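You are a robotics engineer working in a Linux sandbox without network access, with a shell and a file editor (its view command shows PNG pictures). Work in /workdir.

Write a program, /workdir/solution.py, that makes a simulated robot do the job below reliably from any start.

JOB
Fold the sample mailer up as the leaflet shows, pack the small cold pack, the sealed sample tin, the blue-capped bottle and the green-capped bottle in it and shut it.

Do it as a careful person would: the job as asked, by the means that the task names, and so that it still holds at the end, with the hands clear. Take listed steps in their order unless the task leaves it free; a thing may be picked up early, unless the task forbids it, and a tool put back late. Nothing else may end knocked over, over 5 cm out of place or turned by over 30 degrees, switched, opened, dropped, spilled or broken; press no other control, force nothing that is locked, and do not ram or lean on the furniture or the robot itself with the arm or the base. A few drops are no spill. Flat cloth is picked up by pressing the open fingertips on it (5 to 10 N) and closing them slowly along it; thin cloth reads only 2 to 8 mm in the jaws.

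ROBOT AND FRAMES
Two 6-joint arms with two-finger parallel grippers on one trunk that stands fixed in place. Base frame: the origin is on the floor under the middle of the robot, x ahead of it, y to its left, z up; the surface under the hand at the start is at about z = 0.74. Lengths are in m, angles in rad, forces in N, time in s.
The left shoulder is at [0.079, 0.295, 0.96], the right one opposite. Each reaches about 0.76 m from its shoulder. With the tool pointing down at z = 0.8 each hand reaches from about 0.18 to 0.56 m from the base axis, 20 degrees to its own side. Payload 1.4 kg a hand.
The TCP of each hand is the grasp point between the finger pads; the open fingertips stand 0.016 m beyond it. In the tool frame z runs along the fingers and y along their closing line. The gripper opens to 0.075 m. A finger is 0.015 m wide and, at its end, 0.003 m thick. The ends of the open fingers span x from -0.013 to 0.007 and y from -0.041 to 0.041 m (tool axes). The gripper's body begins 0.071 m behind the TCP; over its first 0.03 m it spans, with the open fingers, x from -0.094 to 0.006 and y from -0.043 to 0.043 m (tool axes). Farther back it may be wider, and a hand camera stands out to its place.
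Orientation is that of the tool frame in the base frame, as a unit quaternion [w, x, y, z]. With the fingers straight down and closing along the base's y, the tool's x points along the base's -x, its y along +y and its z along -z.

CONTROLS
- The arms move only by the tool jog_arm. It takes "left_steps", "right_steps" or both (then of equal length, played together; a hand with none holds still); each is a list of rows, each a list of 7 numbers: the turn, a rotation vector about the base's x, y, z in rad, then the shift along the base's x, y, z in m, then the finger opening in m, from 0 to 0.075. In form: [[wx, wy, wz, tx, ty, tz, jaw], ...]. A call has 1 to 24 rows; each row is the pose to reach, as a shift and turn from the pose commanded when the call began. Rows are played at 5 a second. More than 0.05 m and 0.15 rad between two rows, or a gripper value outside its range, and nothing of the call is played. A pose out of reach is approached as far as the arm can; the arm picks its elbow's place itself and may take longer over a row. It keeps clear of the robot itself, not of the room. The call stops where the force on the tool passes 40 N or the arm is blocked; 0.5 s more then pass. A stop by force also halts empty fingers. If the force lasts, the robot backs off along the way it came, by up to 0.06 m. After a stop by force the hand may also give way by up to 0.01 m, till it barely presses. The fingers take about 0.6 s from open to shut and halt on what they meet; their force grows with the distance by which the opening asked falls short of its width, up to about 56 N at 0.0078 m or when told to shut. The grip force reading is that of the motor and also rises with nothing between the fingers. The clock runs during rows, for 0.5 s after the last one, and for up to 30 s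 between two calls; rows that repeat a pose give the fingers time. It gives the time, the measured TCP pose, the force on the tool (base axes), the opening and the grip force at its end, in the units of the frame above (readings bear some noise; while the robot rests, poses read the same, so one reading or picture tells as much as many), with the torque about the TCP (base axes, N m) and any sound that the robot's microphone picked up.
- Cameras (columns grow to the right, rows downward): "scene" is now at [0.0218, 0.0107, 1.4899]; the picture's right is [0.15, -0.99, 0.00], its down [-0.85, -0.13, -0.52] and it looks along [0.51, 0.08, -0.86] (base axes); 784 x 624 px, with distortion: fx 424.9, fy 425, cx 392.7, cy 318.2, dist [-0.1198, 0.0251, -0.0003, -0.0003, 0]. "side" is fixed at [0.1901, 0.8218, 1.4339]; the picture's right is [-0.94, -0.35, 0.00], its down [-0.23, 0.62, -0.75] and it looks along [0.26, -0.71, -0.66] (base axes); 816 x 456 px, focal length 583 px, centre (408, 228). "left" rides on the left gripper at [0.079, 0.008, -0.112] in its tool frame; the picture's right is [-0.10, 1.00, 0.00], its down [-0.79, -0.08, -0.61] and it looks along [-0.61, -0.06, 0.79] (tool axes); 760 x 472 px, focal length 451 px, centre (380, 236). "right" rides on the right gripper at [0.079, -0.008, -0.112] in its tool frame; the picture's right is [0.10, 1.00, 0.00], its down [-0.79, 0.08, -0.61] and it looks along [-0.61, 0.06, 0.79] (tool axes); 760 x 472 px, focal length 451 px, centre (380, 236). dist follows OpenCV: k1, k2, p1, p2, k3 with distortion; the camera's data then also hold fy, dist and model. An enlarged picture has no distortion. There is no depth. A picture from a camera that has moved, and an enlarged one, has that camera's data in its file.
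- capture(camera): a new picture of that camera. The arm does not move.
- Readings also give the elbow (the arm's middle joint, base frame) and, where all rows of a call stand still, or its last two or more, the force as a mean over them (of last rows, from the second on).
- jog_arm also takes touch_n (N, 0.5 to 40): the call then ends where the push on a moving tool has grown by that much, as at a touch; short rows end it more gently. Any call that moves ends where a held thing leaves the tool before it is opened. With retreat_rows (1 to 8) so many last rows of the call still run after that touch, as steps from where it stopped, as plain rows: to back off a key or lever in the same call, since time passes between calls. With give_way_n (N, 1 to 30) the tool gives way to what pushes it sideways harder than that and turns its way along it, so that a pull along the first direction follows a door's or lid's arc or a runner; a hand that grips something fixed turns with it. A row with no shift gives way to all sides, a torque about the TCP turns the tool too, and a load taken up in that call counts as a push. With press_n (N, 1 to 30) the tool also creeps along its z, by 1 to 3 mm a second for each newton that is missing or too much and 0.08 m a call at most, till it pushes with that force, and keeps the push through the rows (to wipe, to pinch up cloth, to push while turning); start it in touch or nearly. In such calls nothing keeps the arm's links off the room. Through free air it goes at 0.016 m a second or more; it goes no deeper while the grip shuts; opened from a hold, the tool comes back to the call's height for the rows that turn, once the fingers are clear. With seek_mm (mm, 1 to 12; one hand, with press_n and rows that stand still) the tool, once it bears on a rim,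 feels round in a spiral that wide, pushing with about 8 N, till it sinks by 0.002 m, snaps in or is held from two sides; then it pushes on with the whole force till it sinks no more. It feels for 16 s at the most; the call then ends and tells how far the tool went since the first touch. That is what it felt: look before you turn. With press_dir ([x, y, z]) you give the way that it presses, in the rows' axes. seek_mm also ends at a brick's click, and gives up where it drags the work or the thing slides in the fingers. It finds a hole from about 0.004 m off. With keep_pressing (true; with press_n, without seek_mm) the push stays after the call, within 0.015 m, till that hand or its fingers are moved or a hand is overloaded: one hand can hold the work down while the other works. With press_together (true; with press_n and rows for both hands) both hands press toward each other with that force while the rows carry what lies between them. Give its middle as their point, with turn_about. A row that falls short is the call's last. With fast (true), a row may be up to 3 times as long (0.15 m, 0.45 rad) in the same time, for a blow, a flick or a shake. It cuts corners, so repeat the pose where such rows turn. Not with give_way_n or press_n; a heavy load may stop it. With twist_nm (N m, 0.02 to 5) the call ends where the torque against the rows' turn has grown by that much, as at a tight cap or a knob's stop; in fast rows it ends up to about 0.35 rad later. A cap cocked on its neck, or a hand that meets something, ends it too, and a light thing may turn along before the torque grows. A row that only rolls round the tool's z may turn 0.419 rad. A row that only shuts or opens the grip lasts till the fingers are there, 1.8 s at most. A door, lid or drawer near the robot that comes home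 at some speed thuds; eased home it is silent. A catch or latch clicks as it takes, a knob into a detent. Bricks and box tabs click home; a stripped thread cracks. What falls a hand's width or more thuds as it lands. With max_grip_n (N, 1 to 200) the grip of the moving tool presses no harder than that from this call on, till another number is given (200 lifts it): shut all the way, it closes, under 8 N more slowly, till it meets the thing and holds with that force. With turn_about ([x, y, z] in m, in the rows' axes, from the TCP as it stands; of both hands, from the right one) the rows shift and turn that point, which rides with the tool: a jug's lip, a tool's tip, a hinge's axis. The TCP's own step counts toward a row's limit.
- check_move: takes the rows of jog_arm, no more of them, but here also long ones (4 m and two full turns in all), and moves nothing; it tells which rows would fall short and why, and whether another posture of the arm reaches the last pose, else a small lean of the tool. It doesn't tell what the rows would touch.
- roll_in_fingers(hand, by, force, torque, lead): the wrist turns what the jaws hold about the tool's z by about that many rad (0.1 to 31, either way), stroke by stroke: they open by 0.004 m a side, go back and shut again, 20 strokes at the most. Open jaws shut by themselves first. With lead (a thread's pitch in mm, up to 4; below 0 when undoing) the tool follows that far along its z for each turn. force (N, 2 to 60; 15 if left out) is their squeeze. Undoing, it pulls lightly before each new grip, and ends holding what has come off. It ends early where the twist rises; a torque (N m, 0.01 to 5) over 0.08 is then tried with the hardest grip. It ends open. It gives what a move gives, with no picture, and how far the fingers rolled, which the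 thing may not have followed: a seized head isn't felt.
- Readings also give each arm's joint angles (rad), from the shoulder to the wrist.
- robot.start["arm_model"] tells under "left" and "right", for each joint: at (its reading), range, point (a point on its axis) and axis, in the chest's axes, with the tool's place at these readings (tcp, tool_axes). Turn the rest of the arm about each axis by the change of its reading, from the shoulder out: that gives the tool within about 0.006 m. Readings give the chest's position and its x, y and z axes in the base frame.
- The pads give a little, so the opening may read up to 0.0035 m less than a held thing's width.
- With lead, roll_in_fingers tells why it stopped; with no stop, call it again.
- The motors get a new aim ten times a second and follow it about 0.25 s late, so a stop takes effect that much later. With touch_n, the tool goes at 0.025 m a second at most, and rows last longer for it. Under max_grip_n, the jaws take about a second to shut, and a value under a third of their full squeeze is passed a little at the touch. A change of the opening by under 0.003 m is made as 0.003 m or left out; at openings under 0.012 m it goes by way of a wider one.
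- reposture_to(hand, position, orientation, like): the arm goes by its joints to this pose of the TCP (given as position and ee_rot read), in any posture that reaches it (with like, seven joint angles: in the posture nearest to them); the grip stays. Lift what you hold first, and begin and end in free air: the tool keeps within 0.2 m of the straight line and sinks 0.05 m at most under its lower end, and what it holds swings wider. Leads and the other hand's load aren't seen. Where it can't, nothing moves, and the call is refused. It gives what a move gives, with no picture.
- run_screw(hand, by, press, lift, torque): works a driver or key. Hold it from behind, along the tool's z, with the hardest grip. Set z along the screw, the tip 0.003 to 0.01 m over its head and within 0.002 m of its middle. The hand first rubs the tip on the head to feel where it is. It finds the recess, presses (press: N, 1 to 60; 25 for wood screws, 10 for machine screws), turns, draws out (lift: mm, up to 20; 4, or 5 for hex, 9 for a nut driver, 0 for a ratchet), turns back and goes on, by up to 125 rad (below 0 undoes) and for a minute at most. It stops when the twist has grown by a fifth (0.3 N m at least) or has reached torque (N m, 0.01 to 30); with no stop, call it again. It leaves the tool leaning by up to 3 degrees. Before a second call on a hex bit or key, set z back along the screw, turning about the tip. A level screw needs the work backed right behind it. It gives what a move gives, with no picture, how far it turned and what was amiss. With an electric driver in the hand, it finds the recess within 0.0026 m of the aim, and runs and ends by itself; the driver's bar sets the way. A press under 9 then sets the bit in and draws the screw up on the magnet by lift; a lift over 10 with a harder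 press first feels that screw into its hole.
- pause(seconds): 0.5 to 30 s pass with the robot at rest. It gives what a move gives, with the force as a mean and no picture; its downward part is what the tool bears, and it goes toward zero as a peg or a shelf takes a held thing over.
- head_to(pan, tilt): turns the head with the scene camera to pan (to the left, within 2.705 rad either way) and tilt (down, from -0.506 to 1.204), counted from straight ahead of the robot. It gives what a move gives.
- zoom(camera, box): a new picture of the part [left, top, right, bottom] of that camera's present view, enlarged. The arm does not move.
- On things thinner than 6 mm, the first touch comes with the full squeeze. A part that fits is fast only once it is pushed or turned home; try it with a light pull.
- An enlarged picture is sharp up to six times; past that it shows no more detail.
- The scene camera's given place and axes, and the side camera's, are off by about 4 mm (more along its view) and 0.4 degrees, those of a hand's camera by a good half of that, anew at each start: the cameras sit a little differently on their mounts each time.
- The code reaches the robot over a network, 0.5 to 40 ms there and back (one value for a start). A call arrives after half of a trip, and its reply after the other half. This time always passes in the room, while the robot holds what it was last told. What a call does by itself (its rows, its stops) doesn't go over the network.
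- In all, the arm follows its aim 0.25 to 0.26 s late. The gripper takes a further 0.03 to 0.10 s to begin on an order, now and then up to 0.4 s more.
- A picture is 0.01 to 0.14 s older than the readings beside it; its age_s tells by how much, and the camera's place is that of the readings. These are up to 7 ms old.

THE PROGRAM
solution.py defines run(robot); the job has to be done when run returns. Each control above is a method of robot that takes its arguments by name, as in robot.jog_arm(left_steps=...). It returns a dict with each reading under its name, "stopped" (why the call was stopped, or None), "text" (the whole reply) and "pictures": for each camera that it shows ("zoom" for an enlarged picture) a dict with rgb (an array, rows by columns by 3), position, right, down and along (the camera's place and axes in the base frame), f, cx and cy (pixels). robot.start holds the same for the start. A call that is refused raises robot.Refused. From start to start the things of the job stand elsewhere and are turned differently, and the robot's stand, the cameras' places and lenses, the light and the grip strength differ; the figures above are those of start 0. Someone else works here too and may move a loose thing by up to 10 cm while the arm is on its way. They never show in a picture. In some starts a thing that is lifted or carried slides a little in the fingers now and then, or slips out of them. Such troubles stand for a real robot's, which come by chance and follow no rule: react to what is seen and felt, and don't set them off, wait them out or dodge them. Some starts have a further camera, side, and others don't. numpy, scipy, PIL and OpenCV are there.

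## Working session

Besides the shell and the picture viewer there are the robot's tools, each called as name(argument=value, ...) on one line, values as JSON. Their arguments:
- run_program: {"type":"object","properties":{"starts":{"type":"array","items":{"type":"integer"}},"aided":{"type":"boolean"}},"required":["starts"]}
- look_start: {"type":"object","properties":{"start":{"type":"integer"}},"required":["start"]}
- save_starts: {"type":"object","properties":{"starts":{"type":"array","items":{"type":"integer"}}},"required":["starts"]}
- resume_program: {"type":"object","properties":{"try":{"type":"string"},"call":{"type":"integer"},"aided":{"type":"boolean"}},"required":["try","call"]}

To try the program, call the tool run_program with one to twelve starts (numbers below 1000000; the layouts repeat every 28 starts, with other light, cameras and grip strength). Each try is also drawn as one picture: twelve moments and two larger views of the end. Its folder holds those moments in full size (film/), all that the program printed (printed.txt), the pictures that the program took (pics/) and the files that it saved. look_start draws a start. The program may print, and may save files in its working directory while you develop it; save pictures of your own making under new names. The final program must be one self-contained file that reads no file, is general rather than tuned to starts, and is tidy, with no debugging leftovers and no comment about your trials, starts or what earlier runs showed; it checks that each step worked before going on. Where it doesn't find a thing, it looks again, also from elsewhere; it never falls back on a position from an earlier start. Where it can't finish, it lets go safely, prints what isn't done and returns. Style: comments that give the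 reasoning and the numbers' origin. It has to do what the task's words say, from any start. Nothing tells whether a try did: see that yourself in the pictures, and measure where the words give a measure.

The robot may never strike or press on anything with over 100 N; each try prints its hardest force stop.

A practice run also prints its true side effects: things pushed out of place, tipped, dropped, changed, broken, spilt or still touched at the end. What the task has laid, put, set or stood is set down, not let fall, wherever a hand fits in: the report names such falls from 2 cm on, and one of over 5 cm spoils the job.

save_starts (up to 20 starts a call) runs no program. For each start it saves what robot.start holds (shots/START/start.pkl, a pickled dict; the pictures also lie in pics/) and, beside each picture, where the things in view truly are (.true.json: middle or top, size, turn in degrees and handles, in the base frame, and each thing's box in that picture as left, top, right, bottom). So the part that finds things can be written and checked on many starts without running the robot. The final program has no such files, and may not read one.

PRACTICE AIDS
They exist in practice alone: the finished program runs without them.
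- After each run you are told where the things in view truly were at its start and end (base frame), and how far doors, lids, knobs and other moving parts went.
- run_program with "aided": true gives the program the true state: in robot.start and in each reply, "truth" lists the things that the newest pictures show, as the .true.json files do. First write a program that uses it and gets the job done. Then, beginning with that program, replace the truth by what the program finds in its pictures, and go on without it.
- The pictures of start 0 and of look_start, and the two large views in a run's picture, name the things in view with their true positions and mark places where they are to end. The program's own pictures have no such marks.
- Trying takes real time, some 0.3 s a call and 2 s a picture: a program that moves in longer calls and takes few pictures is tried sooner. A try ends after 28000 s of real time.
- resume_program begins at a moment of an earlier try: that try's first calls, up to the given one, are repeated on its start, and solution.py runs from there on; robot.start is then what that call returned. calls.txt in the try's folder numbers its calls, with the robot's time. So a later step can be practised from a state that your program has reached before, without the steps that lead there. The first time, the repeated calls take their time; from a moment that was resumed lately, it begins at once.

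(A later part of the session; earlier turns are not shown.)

View /tmp/m.png

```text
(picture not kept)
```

```bash
cd /workdir; sed -n 1,560p dev/job.py
```

```text
# ----------------------------------------------------------------------------------------------------------- the job

PARK = np.array([0.3, 0.48, 0.96])      # where the left hand waits, out of the head's view of the mailer
# The poses from which a hand looks at the blank: x, y, z from its middle, and the leans out and back and the roll.
# They span the poses that the folding needs.
SIGHTS = [(-0.03, 0.12, 0.10, 0, 15, 20), (-0.04, 0.06, 0.07, 35, 10, 0), (0, 0.12, 0.07, 40, 0, 60),
          (0.02, 0.04, 0.08, 10, 35, 40), (-0.07, 0, 0.07, 0, 0, -20), (-0.06, 0.1, 0.07, 0, 30, 90),
          (0.02, 0.1, 0.06, 20, 40, -10)]
# How far a grasping hand leans back: as it fits into the mailer, and as it only serves to fetch a thing.
PACKING_LEANS, FETCHING_LEANS = (28, 22, 14), (6, -2, -10, -18, 38, 46, 54)
# A fingertip drags the blank by the middle of a panel; under the large base, the table's friction would win.
DRAG_POINTS = np.array([(x, s * y, 2) for x, y in ((0, 135), (87, 122), (-87, 122), (175, 115), (175, 45), (250, 55),
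                                                   (-87, 55), (87, 55)) for s in (1, -1)])
# The blank's balance point and, after it, the corners that stand out most.
EXTREMES = np.array([(55, 0, 2)] + [(x, s * y, 2) for x, y in ((284, 70), (198, 148), (48, 238), (-48, 238),
                                                               (-117, 135)) for s in (1, -1)])
# The front and back walls are pushed up along this y: the front wall has a notch in its middle.
WALL_Y = -30


def crease_force(angle, rest, r):
    """The force that holds a wall at this angle from r mm off its crease, if it would stay at rest by itself.

    A crease of that length takes 5 N mm a degree; it springs back by 13 degrees and 0.35 of its bend at the most.
    """
    return np.clip(angle - rest, 0, 13 + 0.35 * angle) * 5 / r


class Job:
    def __init__(self, robot):
        self.rig, self.box, self.items = Rig(robot), Mailer(), things_to_pack()
        self.head, self.head_shift, self.head_turn = None, np.zeros(3), np.eye(3)
        self.edge = self.sides = self.leaflet = self.backdrop = None    # the table and what stands on it
        self.across = self.home = None      # where the mailer lies for its first two walls, and for all the rest
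        self.holder = self.held = None      # the arm that holds the front wall, and how the mailer lies in it

    def steps(self):
        left, right = self.rig.arms
        return [('find the blank', self.survey),
                ('calibrate the left arm', partial(self.calibrate, left)),
                ('calibrate the right arm', partial(self.calibrate, right)),
                ('make room', self.make_room),
                ('turn the blank', self.turn_blank),
                ('keep the room clear', self.make_room),
                ('lift the edges', self.lift_edges),
                ('raise the back wall', self.back_wall),
                ('raise the front wall', self.front_wall),
                ('set the mailer square', self.square_up),
                ('fold the right back ear', partial(self.ear, right, 'back')),
                ('fold the right front ear', partial(self.ear, right, 'front')),
                ('fold the left back ear', partial(self.ear, left, 'back')),
                ('fold the left front ear', partial(self.ear, left, 'front')),
                ('lock the side walls', self.side_walls),
                *((f'pack the {item.name}', partial(self.pack, item)) for item in self.items),
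                ('bend the flap', self.flap),
                ('bend the left wing', partial(self.wing, left)),
                ('bend the right wing', partial(self.wing, right)),
                ('shut the lid', self.shut)]

    # ------------------------------------------------------------------------------------------ doing and checking

    def repeat(self, done, go, tries, panels=()):
        """Have a go, look (at these panels too), and so on till done; gives whether it is."""
        for _ in range(tries):
            if done():
                return True
            try:
                go()
            except Stopped:
                print('RETREAT')  #dev
                self.retreat()
            self.look(*panels)
        return done()

    def until(self, done, go, complaint, tries=5, panels=()):
        if not self.repeat(done, go, tries, panels):
            raise Failed(complaint)

    def park(self, *arms):
        arms = arms or self.rig.arms
        for arm in arms:
            arm.bias[:] = 0
        self.rig.move({arm: [(PARK * [1, arm.side, 1], DOWN)] for arm in arms}, speed=0.22)
        for arm in arms:
            if arm.unsure:
                self.rig.reposture(arm)

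    def retreat(self):
        """From wherever the hands are: let go safely, and park."""
        self.holder = None
        for arm in self.rig.arms:
            for _ in range(3):
                with suppress(Stopped):
                    self.withdraw(arm)
                    break

    def withdraw(self, arm):
        rig, load = self.rig, arm.load
        arm.bias[:], arm.load = 0, None
        if isinstance(load, Item) and arm.holds(load):
            # What is still in the fingers goes back to where it came from: up, out past the lid's wing, and down.
            arm.load, (x, y, _) = load, arm.pose()[0]
            aside = arm.side * max(arm.side * y, 0.2)
            rig.move({arm: [(np.array([x, y, TABLE + 0.12]),), (np.array([x, aside, TABLE + 0.12]),)]})
            self.set_down(arm, load, *load.source)
        p, Q = arm.pose()
        if abs(p[1]) < 0.42 or p[2] < 0.9:
            # The opened fingers are drawn out along their length, and leave above the standing lid's reach.
            rig.go(arm, p, Q, np.clip(arm.width + 0.015, 0.02, 0.075), hold=2, max_grip_n=200)
            out = p - 0.08 * Q[:, 2]
            x, z = np.clip(out[0], 0.3, 0.38), TABLE + 0.26
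            rig.move({arm: [(out,), (np.array([x, out[1], z]), lean(arm, 0, 35)), (np.array([x, 0.4 * arm.side, z]),)]},
                     speed=0.1)
        self.park(arm)

    # ----------------------------------------------------------------------------------------------------- looking

    def picture(self, points):
        """An enlarged picture from the head of the part of its view that holds these points."""
        uv, size = self.head.project(points), np.array(self.head.rgb.shape[1::-1])
        half = min(((np.ptp(uv, axis=0) + 40) / size).max(), 1) * size / 2
        middle = np.clip((uv.min(0) + uv.max(0)) / 2, half, size - half)
        picture = Picture(self.rig.zoom(np.r_[middle - half, middle + half].round().astype(int).tolist()))
        picture.c, picture.R = picture.c + self.head_shift, self.head_turn @ picture.R
        return picture

    def hand_picture(self, arm):
        """A picture from the hand, with the camera's calibrated pose, and the camera's mount."""
        # A picture is older than its readings, so the hand rests first.
        self.rig.pause(0.5)
        picture = Picture(self.rig.capture(arm.name))
        mount = arm.mount(picture)
        picture.c, picture.R = arm.camera(mount, arm.q)
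        return picture, mount

    def look(self, *panels):
        """Fit the mailer's place, and the angles of these panels and the loose ones, to a new picture."""
        box = self.box
        panels = list(dict.fromkeys(box.loose + list(panels)))
        origin, yaw, angles, fits = box.origin, box.yaw, box.angles, []
        # The mailer may have been moved by 10 cm: if it doesn't fit where it was left, it is sought to each side.
        for shift in ((0, 0, 0), (0.06, 0, 0), (-0.06, 0, 0), (0, 0.06, 0), (0, -0.06, 0)):
            box.origin, box.yaw, box.angles = origin + shift, yaw, dict(angles)
            for _ in range(3):
                before = box.origin
                picture = self.picture(np.concatenate(box.solids()))
                share = box.fit(picture, picture.card_evidence(self.backdrop), panels)
                # If it has gone farther than this, part of it may have been outside the picture.
                if np.linalg.norm(box.origin - before) < 0.03:
                    break
            fits.append((share, box.origin, box.yaw, box.angles, picture))
            if share > 0.6:
                break
        share, box.origin, box.yaw, box.angles, picture = max(fits, key=lambda fit: fit[0])
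        self.share = share  #dev
        if share < 0.35:
            raise Failed('the mailer is not seen any more')
        return picture

    def survey(self):
        """Find the blank, the table's edges and the leaflet, and choose where to work."""
        rig, box = self.rig, self.box
        self.park()
        corners = np.array([(x, y, TABLE) for x in (0.2, 0.85) for y in (-0.58, 0.58)])
        for pan, tilt in ((0.0, 1.0), (0.3, 1.1), (-0.3, 0.9)):
            rig.call('head_to', pan=pan, tilt=tilt)
            self.head = View(rig.capture('scene'))
            picture = self.picture(corners)
            if box.find_flat(picture) > 0.6:
                break
        else:
            raise Failed('the flat mailer was not found')
        self.backdrop = find_backdrop(picture, box, *find_table(picture))
        # The blank's known shape and height tell how the head's camera sits on its mount.
        picture = self.look()
        c, R = locate_camera(picture, box, (6, 4, 3, 3))[:2]
        self.head_shift, self.head_turn = c - picture.c, R @ picture.R.T
        picture = self.picture(corners)
        self.edge, self.sides = find_table(picture)
        self.backdrop = find_backdrop(picture, box, self.edge, self.sides)
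        self.leaflet = GRID[self.backdrop == PAPER][:, 0].min(initial=0.9)
        # The base stays on the table, and as near as it can to x = 0.41, where the hands can lean every way.
        self.across = np.array([max(0.38, self.edge + 0.06), -0.01, TABLE])
        self.home = np.array([np.clip(self.edge + 0.08, 0.43, 0.46), 0, TABLE])
        print('head', self.head_shift * 1000, 'table', self.edge, self.sides, self.leaflet)  #dev

    def calibrate(self, arm):
        """The hand camera looks at the flat blank from several sides, which tells where the hand truly is."""
        rig, box, s = self.rig, self.box, arm.side
        seen_at = [box.origin, box.yaw]

        def go():
            seen_at[:] = box.origin, box.yaw
            arm.sights, arm.cal = [], 0 * arm.cal
            x, y, _ = box.at(60, 0, 0)
            middle = np.array([np.clip(x - 0.06, 0.34, 0.44), 0.5 * y, TABLE])
            for x, y, z, out, back, yaw in SIGHTS:
                rig.go(arm, middle + [x, y * s, z], rx(-s * out) @ ry(-back) @ rz(-s * yaw) @ DOWN, 0, speed=0.2)
                picture, mount = self.hand_picture(arm)
                # 60 px are the 6 degrees and few mm by which the uncalibrated hand may be off.
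                c, R, weight, fits = locate_camera(picture, box, (60, 40, 25, 12, 6, 4, 3))
                if fits:
                    arm.sights.append((arm.q, mount, c, R, weight))
                    arm.calibrate()
            self.park(arm)
        # The sights only count if nobody has moved the blank meanwhile.
        self.until(lambda: len(arm.sights) >= 4 and box.lies_at(*seen_at, 0.004, 1.5), go,
                   f'the {arm.name} hand camera does not see the blank')

    def views(self):
        """Pictures of the table: from the head, then from the hands for what an arm or the lid may hide."""
        yield self.picture(np.array([(x, y, TABLE) for x in (self.edge, 0.8) for y in self.sides]))
        for (y, z, back), arm in itertools.product(((0.48, 0.96, 0), (0.3, 0.92, -12)), self.rig.arms):
            self.rig.go(arm, np.array([0.3, y * arm.side, z]), lean(arm, 0, back))
            picture = self.hand_picture(arm)[0]
            self.park(arm)
            yield picture

    def find_items(self, items):
        def others(item):
            return [solid for other in self.items if other is not item for solid in other.last_seen()]
        # The bottles come first: their caps tell them from the tin, which is as white as they are.
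        missing = items[::-1]
        # Only what is nowhere seen lying flat is sought in its other posture.
        for k in (0, -1):
            for item in missing:
                item.assume(item.postures[k])
            for picture in self.views():
                missing = [item for item in missing if not item.find(picture, self.backdrop, others(item))]
                if not missing:
                    return
        raise Failed(f'the {missing[0].name} was not found')

    # ------------------------------------------------------------------------------------- taking and setting down

    def hand_for(self, item):
        return self.rig.left if item.centre[1] >= 0 else self.rig.right

    def plan_grasp(self, arm, item, leans):
        """The handiest grasp across the thing that the arm reaches (position, rotation, lean), or None."""
        p = item.centre + item.grip_z * UP
        bearing = arm.bearing(p)
        card = cKDTree(np.concatenate(self.box.solids(RIMS))[::4])
        options = []
        # The jaws square up a thing that lies askew between them: a bottle by 40 degrees, a wide thing by 20.
        most = 40 if item.width < 0.03 else 20
        for flip, askew in itertools.product((0, 180), range(-most, most + 1, 10)):
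            turn = askew if item.round else (item.yaw + flip + askew - bearing + 180) % 360 - 180
            # The wrist rolls by 118 degrees either way.
            for back, out in itertools.product(leans if abs(turn) < 112 else (), (0, -8 * np.sign(turn))):
                Q = rz(bearing + turn) @ rx(out) @ ry(-back) @ DOWN
                cost = abs(askew) / 10 + abs(back - PACKING_LEANS[0]) / 10 + abs(out) / 5 + abs(turn) / 60
                # Last come a grasp within 15 degrees of one that the arm has been stopped in, and one that brings
                # the hand's bulk within 4 cm of the standing lid.
                bulk = p + np.r_[BULK[:, :3], BULK[:, :3] + HOVER] @ Q.T
                faults = sum(np.linalg.norm(Q - bad) < 0.35 for bad in item.balked) + (card.query(bulk)[0].min() < 0.04)
                options.append((cost + 10 * faults, Q, back))
        options.sort(key=lambda option: option[0])
        return next(((p, Q, back) for _, Q, back in options if arm.can_grasp(p, Q)), None)

    def pick(self, item):
        """Take the thing up; the hand camera has the last word on where it is. Gives the arm and its lean."""
        rig, arm, leans = self.rig, self.hand_for(item), PACKING_LEANS + FETCHING_LEANS
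        plan = self.plan_grasp(arm, item, leans)
        if not plan:
            raise Failed(f'the {item.name} is out of reach')
        try:
            for _ in range(4):
                p, Q, _ = plan
                hover, expected = p + Q @ HOVER + 0.012 * UP, item.centre
                rig.move({arm: [(hover + 0.04 * UP, Q, 0.075), (hover,)]})
< truncated lines 274-307 >
...2, 0.075), hold=3)
        rig.go(arm, p + 0.07 * UP)

    def room(self):
        """For each cell of the grid, its distance from all that the mailer and the low hands will sweep."""
        box, shares = self.box, np.linspace(0, 1, 16)
        sides = [panel[3] for name, panel in PANELS.items() if name.endswith(('outer wall', 'inner wall'))]
        swept = [(BLANK, box.origin + t * (self.across - box.origin), box.yaw + t * (90 - box.yaw)) for t in shares]
        swept += [(sides, self.across + t * (self.home - self.across), 90 - 90 * t) for t in shares]
        # The lanes of the hands that go under the front wall and the flap, and later under the side walls.
        swept += [([rectangle(-245, 400, 65)], self.across + [0.075, 0, 0], 90),
                  ([rectangle(-360, 360, 62)], self.home + [0.025, 0, 0], 90)]
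        free = np.ones(GRID.shape[:2], np.uint8)
        for polygons, origin, yaw in swept:
            paint(free, polygons, yaw, cell_of(origin), 0)
        return clearance(free)

    def set_aside(self, arm, item, back):
        """Put the held thing down at the nearest place that is out of the way and easy to take it from again."""
        x, y, reach = GRID[..., 0], GRID[..., 1], arm.distance(GRID)
        margins = [self.room() - 0.06, clearance(~np.isin(self.backdrop, (PAPER, BROWN))) - 0.1,
                   # Where room is short, the table's edges are the last margins to give way.
                   3 * np.min([x - self.edge - 0.05, y - self.sides[0] - 0.04, self.sides[1] - 0.04 - y], 0),
                   # A hand that leans back reaches farther out and less far in.
                   reach - 0.2 - 0.004 * back, 0.47 + 0.0035 * min(back, 22) - reach,
                   x - 0.335, 0.5 - np.abs(y), arm.side * y]
        margins += [np.linalg.norm(GRID - each.centre[:2], axis=-1) - 0.09 for each in self.items if each is not item]
        score = np.minimum(np.min(margins, 0), 0.005) - 0.02 * np.linalg.norm(GRID - item.centre[:2], axis=-1)
        for k in np.argsort(-score.ravel())[:3000:15]:
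            p = np.r_[GRID.reshape(-1, 2)[k], TABLE + item.grip_z]
            now, later = (rz(arm.bearing(p)) @ ry(-a) @ DOWN for a in (back, 14 if p[0] < 0.4 else 30))
            if arm.can_grasp(p, now) and arm.can_grasp(p, later):
                print('aside', item.name, p, np.min(margins, 0).ravel()[k].round(3))  #dev
                self.set_down(arm, item, p, now)
                return
        raise Failed(f'there is no place for the {item.name}')

    def make_room(self):
        """What lies in the way, or where no grasp that fits into the mailer reaches it, is set aside."""
        awkward, put_at = [], {}

        def done():
            self.find_items(self.items)
            room = self.room()
            awkward.clear()
            for item in sorted(self.items, key=lambda item: -abs(item.centre[1])):
                cells = cell_of(np.concatenate(item.last_seen()))
                rows, columns = np.clip(cells, 0, np.array(room.shape) - 1).astype(int).T
                clear = room[rows, columns].min() > 0.01 and self.plan_grasp(self.hand_for(item), item, PACKING_LEANS)
                # What still lies where it was put has the best place there is.
                if not clear and np.linalg.norm(item.centre - put_at.get(item, 0)) > 0.025:
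                    awkward.append(item)
            return not awkward

        def go():
            item = awkward[0]
            arm, back = self.pick(item)
            self.set_aside(arm, item, back)
            put_at[item] = item.centre
            self.park(arm)
        self.until(done, go, 'there is no room to fold the mailer', 12)

    # ---------------------------------------------------------------------------------------------- the flat blank

    def turn_blank(self):
        """The lid goes to the left: the front and back walls then fold along y, with a hand on either side."""
        box = self.box

        def go():
            # The soft arms fall short of a turn by some degrees, so they are aimed beyond it.
            self.drag(self.across, 90 + 4 * np.sign(90 - box.yaw))
            self.park()
        self.look()
        for within, degrees, tries in ((0.02, 5, 8), (0.03, 10, 4)):
            if self.repeat(partial(box.lies_at, self.across, 90, within, degrees), go, tries):
                return
        raise Failed('the blank could not be turned')

    def plan_drag(self, origin, yaw):
        """For as much of the way as one drag can go: each arm's fingertip track, and the blank's pose at its end.

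        One point of the blank goes straight to its goal while the blank turns about it. A fingertip that pushes
        away from the robot lifts off, as the wrist is soft, so the tracks with the least of that are preferred.
        """
        box, best = self.box, (0, None, None)
        for share, lead in itertools.product((1, 0.8, 0.6, 0.45, 0.3, 0.2), DRAG_POINTS):
            first, last = box.at(*lead), origin + rz(yaw) @ lead / 1000
            yaws = np.linspace(box.yaw, box.yaw + share * (yaw - box.yaw), 7)
            leads = np.linspace(first, first + share * (last - first), 7)
            origins = [p - rz(a) @ lead / 1000 for p, a in zip(leads, yaws)]
            tracks, extremes = (np.array([p + points @ rz(a).T / 1000 for p, a in zip(origins, yaws)])
                                for points in (DRAG_POINTS, EXTREMES))
            # The blank neither tips over the table's edge nor touches the leaflet.
            balance, farthest = extremes[:, 0, 0], extremes[..., 0].max(1)
            if (balance.min() < min(balance[0], self.edge + 0.04) - 0.001
                    or farthest.max() > max(farthest[0], self.leaflet - 0.01) + 0.001):
                continue
            # Each fingertip stays over the table and within its reach, and the hands stay 13 cm apart.
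            x, y = tracks[..., 0], tracks[..., 1]
            left, right = ((x.min(0) > max(self.edge + 0.015, 0.26)) & (arm.distance(tracks).max(0) < 0.58)
                           & ((arm.side * y).min(0) > -0.1) for arm in self.rig.arms)
            apart = (y[:, :, None] - y[:, None] - 0.2 * np.abs(x[:, :, None] - x[:, None])).min(0)
            away = np.maximum(np.diff(x, axis=0), 0).sum(0)
            score = 1 + 0.3 * share + np.minimum(apart, 0.22) - 2 * np.maximum(away, away[:, None])
            score *= left[:, None] & right & (apart > 0.13)
            if score.max() > best[0]:
                pair = np.unravel_index(score.argmax(), score.shape)
                best = score.max(), dict(zip(self.rig.arms, (tracks[:, i] for i in pair))), (origins[-1], yaws[-1])
        if best[1] is None:
            raise Failed('the hands find no hold on the blank')
        self.planned = best[2]; print('drag', best[2])  #dev
        return best[1:]

    def drag(self, origin, yaw):
        """Two shut fingertips press on the blank with 6 N each and slide it along."""
        rig, box, down = self.rig, self.box, -6 * UP
        tracks, (origin, yaw) = self.plan_drag(origin, yaw)
        # A hand reaches a far point only if it leans back.
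        leans = {a: lean(a, 20, np.interp(a.distance(T).max(), [0.45, 0.61], [0, 32]), 60) for a, T in tracks.items()}
        rig.move({a: [(T[0] + 0.06 * UP, leans[a], 0), (T[0] + 0.008 * UP,)] for a, T in tracks.items()})
        rig.settle(*rig.arms, within=0.003)
        rig.move({a: [(T[0],), (None, None, None, down)] for a, T in tracks.items()}, speed=0.012, hold=1)
        paths = {}
        for a, T in tracks.items():
            # The table's friction takes about 5 N along the track.
            pull = 5 * unit(np.gradient(T, axis=0) + 1e-9) * min(1, np.linalg.norm(T[-1] - T[0]) / 0.01)
            pull[:, 0] = np.minimum(pull[:, 0], 1.5)
            paths[a] = [(p, None, None, down + force) for p, force in zip(T, pull)]
        rig.move(paths, speed=0.06, hold=1)
        # A fingertip that is to go away from the robot stays behind; it is aimed that much farther.
        lags = {a: (T[-1] - a.pose()[0])[0] for a, T in tracks.items()}
        late = {a: [(a.aim[0] + [lag + 0.006, 0, 0], None, None, a.push)] for a, lag in lags.items() if lag > 0.008}
        if late:
            rig.move(late, speed=0.06, hold=1)
        ends = {a: a.pose()[0] for a in rig.arms}
        rig.move({a: [(p, None, None, down / 2), (p + 0.002 * UP,), (p + 0.06 * UP,)] for a, p in ends.items()})
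        # The blank slips a little, so the next look begins two thirds of the way along.
        box.origin, box.yaw = (box.origin + 2 * origin) / 3, (box.yaw + 2 * yaw) / 3

    def lift_edges(self):
        """The front wall and the flap are bent until their edges stand high enough for a fingertip to go under."""
        rig, box = self.rig, self.box
        # Of the two sides of the notch, the one nearer to x = 0.41 leaves the wrist more room to turn.
        far = box.origin[0] > 0.405
        for arm, panel, edge, need in ((rig.right, 'front wall', (-119.3, 30 if far else -40), 14),
                                       (rig.left, 'flap', (284, 20 if far else -20), 17)):
            box.loose.append(panel)
            self.until(lambda: box.angles[panel] > need, partial(self.span_fold, arm, edge),
                       f'the {panel} could not be lifted', 7)

    def span_fold(self, arm, edge):
        """Bend a flat panel by the point edge of its free edge, with one open hand that spans its crease.

        The inner fingertip presses the next panel down, the outer pad grips the edge, and the hand rolls 40 degrees
        about the inner fingertip. A grip of 12 N lifts the edge and does not buckle the card.
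        """
        rig, box = self.rig, self.box
        away = np.sign(edge[0]) * box.R[:, 0]
        axis = np.cross(away, UP)
        # The outer fingertip stands on the table, 3 mm (2.4 degrees) lower than the inner one.
        Q0 = rot(axis * np.radians(-2.4)) @ facing(away, 0, 12)
        s = -np.sign(Q0[:, 1] @ away)

        def inner(Q, jaw):
            return Q @ [0.007, s * jaw / 2, 0]
        pivot = box.at(*edge, 2) - 0.0705 * away
        p = pivot - inner(Q0, 0.075)
        rig.move({arm: [(p + 0.06 * UP, Q0, 0.075), (p + 0.007 * UP,)]})
        rig.settle(arm)
        rig.move({arm: [(p,), (None, None, None, wrench(-10 * UP, inner(Q0, 0)))]}, speed=0.012, hold=1)
        rig.go(arm, pivot - inner(Q0, 0.0705), push=wrench(-18 * UP, inner(Q0, 0.03)))
        rig.grip(arm, 5, force=12)
        span, path = np.clip(arm.width, 0.066, 0.072), []
        print('  span', arm.width, end='')  #dev
        for turn in range(5, 41, 5):
            Q = rot(axis * np.radians(turn)) @ Q0
            # The crease takes 0.2 N m once it is bent by 25 degrees.
            push = wrench(-18 * UP, inner(Q, span)) + np.r_[0, 0, 0, 0.2 * min(turn / 25, 1) * axis]
            path.append((pivot - inner(Q, span), Q, 0, push))
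        rig.move({arm: path}, hold=1)
        print('  top', arm.width)  #dev
        arm.jaw = 0.075
        rig.go(arm, push=arm.push, hold=1, max_grip_n=200)
        top = arm.aim[0]
        rig.move({arm: [(top + 0.002 * UP,), (top + 0.03 * UP + 0.005 * away,), (p + 0.06 * UP, Q0)]})
        self.park(arm)

    # ---------------------------------------------------------------------------------------- front and back walls

    def on_wall(self, end, angle, r, out, force=0):
        """A path's point: the shut fingertips r mm up the outer face of the front (end -1) or back wall (end 1)."""
        box, a = self.box, np.radians(angle)
        up, normal = np.array([end * np.cos(a), 0, np.sin(a)]), np.array([-end * np.sin(a), 0, np.cos(a)])
        # Half of the card, and as much of a fingertip's 3 mm as faces it.
        clear = 1.5 + 3 * abs(np.sin(np.radians(angle + out)))
        p = box.at(*([54 * end, WALL_Y, 1.5] + r * up - clear * normal))
        return p, facing(end * box.R[:, 0], out), 0, force * box.R @ normal

    def wall_arc(self, end, first, last, rest):
        """The path that takes a wall from one angle to another; rest: where it would stay by itself."""
        # The hand leans out as far as the table allows, and behind the back wall as far as the lid needs.
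        leans = ([25, 60, 140], [55, 55, 52]) if end < 0 else ([45, 90, 140], [70, 52, 44])
        path = []
        for angle in np.linspace(first, last, 2 + int(abs(last - first) / 12)):
            r = np.interp(angle, [60, 140], [56, 52])
            path.append(self.on_wall(end, angle, r, np.interp(angle, *leans), crease_force(angle, rest, r)))
        return path

    def press_base(self, arm, x, y, Q, force, come=(0, 0, 0)):
        """The shut fingertips come down, by way of this offset, and hold the base on the table."""
        rig = self.rig
        # The lowest corner of the leaning fingertips lies this far below their middle.
        p = self.box.at(x, y, 3) + (0.003 * abs(Q[2, 1]) + 0.007 * abs(Q[2, 0])) * UP
        rig.move({arm: [(p + come + 0.1 * UP, Q, 0), (p + come + 0.012 * UP,), (p + 0.008 * UP,)]})
        rig.settle(arm, within=0.003)
        # Any faster, the hard touch would set off the robot's force stop.
        rig.move({arm: [(p - 0.001 * UP,), (None, None, None, -force * UP)]}, speed=0.012, hold=1)

    def let_up(self, arm, shift):
        p = arm.pose()[0]
        self.rig.move({arm: [(p,), (p + 0.008 * UP,), (p + shift,)]})

    def crease(self, arm, end, angle):
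        """Push a wall on to this angle, hold it there, and let it come back.

        Held for a while, a crease keeps two thirds of its bend beyond 12 degrees; 155 leave a wall just past upright.
        """
        rig, box = self.rig, self.box
        Q, extra = arm.aim[1], 0
        for k in range(6):
            x, _, z = box.local(arm.pose()[0])
            r = np.hypot(end * x - 54, z - 1.5)
            now = np.degrees(np.arctan2(z - 1.5, end * x - 54) + 2 / r)
            print('  wall', round(now), round(r), round(extra, 1))  #dev
            if k and now > angle - 2:
                break
            # Half a newton more for each mm that is missing.
            extra = min(extra + (0.5 * np.radians(angle - now) * r if k else 0), 17)
            p, _, _, push = self.on_wall(end, angle, np.clip(r, 48, 55), 45, crease_force(angle, 0, 52) + extra)
            rig.go(arm, p, Q, 0, push, speed=0.04, hold=1)
        rig.pause(25)
        rest = 0.667 * (angle - 12)
        rig.move({arm: self.wall_arc(end, angle - 8, rest - 20, rest + 10)}, speed=0.08)

    def raise_back(self):
        """The right hand holds the base. The left goes under the flap, swings lid and wall up, and pushes the wall."""
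        rig, box, y = self.rig, self.box, WALL_Y
        left, right = rig.arms
        X, rest = box.R[:, 0], box.angles['back wall']
        rig.go(left, box.at(295, y, 80), facing(X, 58), 0)
        self.press_base(right, -28, y, facing(-X, 33), 22)
        if rest < 35:
            rig.go(left, box.at(295, y, 15))
            rig.settle(left)
```

```bash
cd /workdir; sed -n 270,312p dev/job.py; grep -n "def " dev/job.py | sed -n 40,200p
```

```text
            for _ in range(4):
                p, Q, _ = plan
                hover, expected = p + Q @ HOVER + 0.012 * UP, item.centre
                rig.move({arm: [(hover + 0.04 * UP, Q, 0.075), (hover,)]})
                picture = self.hand_picture(arm)[0]
                seen = item.fit(picture, picture.behind(self.backdrop) == MAT, [(*item.centre[:2], item.yaw)])
                plan = seen and self.plan_grasp(arm, item, leans)
                print('  found', item.name, (item.centre - expected) * 1000, round(item.yaw), plan and (round(np.degrees(np.arctan2(-plan[1][0, 1], plan[1][1, 1]))), plan[2]))  #dev
                if not plan or np.linalg.norm(item.centre - expected) <= 0.02:
                    break
            if plan:
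                p, Q, back = plan
                rig.move({arm: [(p + 0.05 * UP, Q), (p + 0.028 * UP,)]})
                rig.settle(arm, within=0.003)
                rig.go(arm, p, speed=0.03)
                rig.settle(arm)
        except Stopped:
            item.balked.append(Q)
            raise
        if not plan:
            raise Stopped(f'the {item.name} is not where it was')
        rig.grip(arm, 8, force=20)
        print('  picked', arm.width, (arm.pose()[0] - p) * 1000)  #dev
        # The opening has the last word on the thing's posture.
        item.assume(min(item.postures, key=lambda posture: abs(posture[0][1] - 1000 * arm.width)))
        if not arm.holds(item):
            raise Stopped(f'the {item.name} was missed')
        arm.load, item.source = item, (p, Q)
        rig.go(arm, p + 0.04 * UP)
        return arm, back

    def set_down(self, arm, item, p, Q):
        rig = self.rig
        rig.move({arm: [(p + 0.04 * UP, Q), (p + 0.012 * UP,)]})
        rig.settle(arm, within=0.003)
        rig.go(arm, p + 0.001 * UP, speed=0.015, hold=1)
        arm.load, item.centre = None, p - item.grip_z * UP
        rig.go(arm, jaw=min(item.width + 0.02, 0.075), hold=3)
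        rig.go(arm, p + 0.07 * UP)

    def room(self):
        """For each cell of the grid, its distance from all that the mailer and the low hands will sweep."""
        box, shares = self.box, np.linspace(0, 1, 16)
576:    def over_the_lid(self):
581:    def raise_front(self):
603:    def back_wall(self):
607:    def front_wall(self):
613:    def on_front(self, arm, y):
618:    def take_front(self, arm, y):
629:    def unpinch(self, arm, jaw):
635:    def square_up(self, within=0.015, degrees=5):
639:        def go():
654:    def hold_for(self, worker, y=50):
667:    def follow(self):
673:    def let_go(self):
679:    def come_near(self, arm):
686:    def on_ear(self, arm, wall, angle, Q, r=41, pushing=True):
698:    def start_back_ear(self, arm):
703:        def at(angle, r, pushing=True):
719:    def fold_ear(self, arm, wall):
724:        def at(angle, pushing=True):
742:    def ear(self, arm, wall):
745:        def go():
758:    def straighten(self, arm):
769:    def beside(self, arm, y, z, out, push=(0, 0), back=22, x=-8):
774:    def astride(self, arm, y, z, out, jaw, push=(0, 0), back=45):
779:    def swing_side(self, arm, reach):
801:    def bend_top(self, arm):
815:    def roll_side(self, arm, rolled):
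838:    def seat_side(self, arm):
858:    def side_wall(self, arm):
863:        def go():
885:    def side_walls(self):
893:    def in_mailer(self, x, y, z, back, askew=0):
900:    def come_over(self, arm, x, y, Q, back):
907:    def stow(self, arm, item, z, back):
920:    def place(self, arm, item, taken):
941:    def shift(self, item):
963:    def opening(self):
969:    def seen_inside(self, item):
976:    def at_berth(self, item):
980:        def pose(x, y, yaw):
992:    def pack(self, item):
993:        def go():
1011:    def bend_flap(self, arm):
1016:        def pinching(lid, flap):
1034:    def flap(self):
1037:        def go():
1044:    def start_wing(self, arm):
1052:        def pinching(lid, angle):
1070:    def on_wing(self, arm, y, n, jaw, push=(0, 0), lid=0):
1077:    def bend_wing(self, arm):
1104:    def wing(self, arm):
1107:        def go():
1117:    def astride_lid(self, arm, back):
1122:    def on_flap(self, arm, lid, flap, back, force=0, off=0):
1130:    def on_lid(self, arm, lid, force, back=10, jaw=0.06):
1135:    def back_up(self, arm):
1142:    def tuck(self, arm):
1170:    def press_lid(self, arm, force):
1179:    def shut(self):
1182:        def done():
1189:        def go():
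1204:def run(robot):
```

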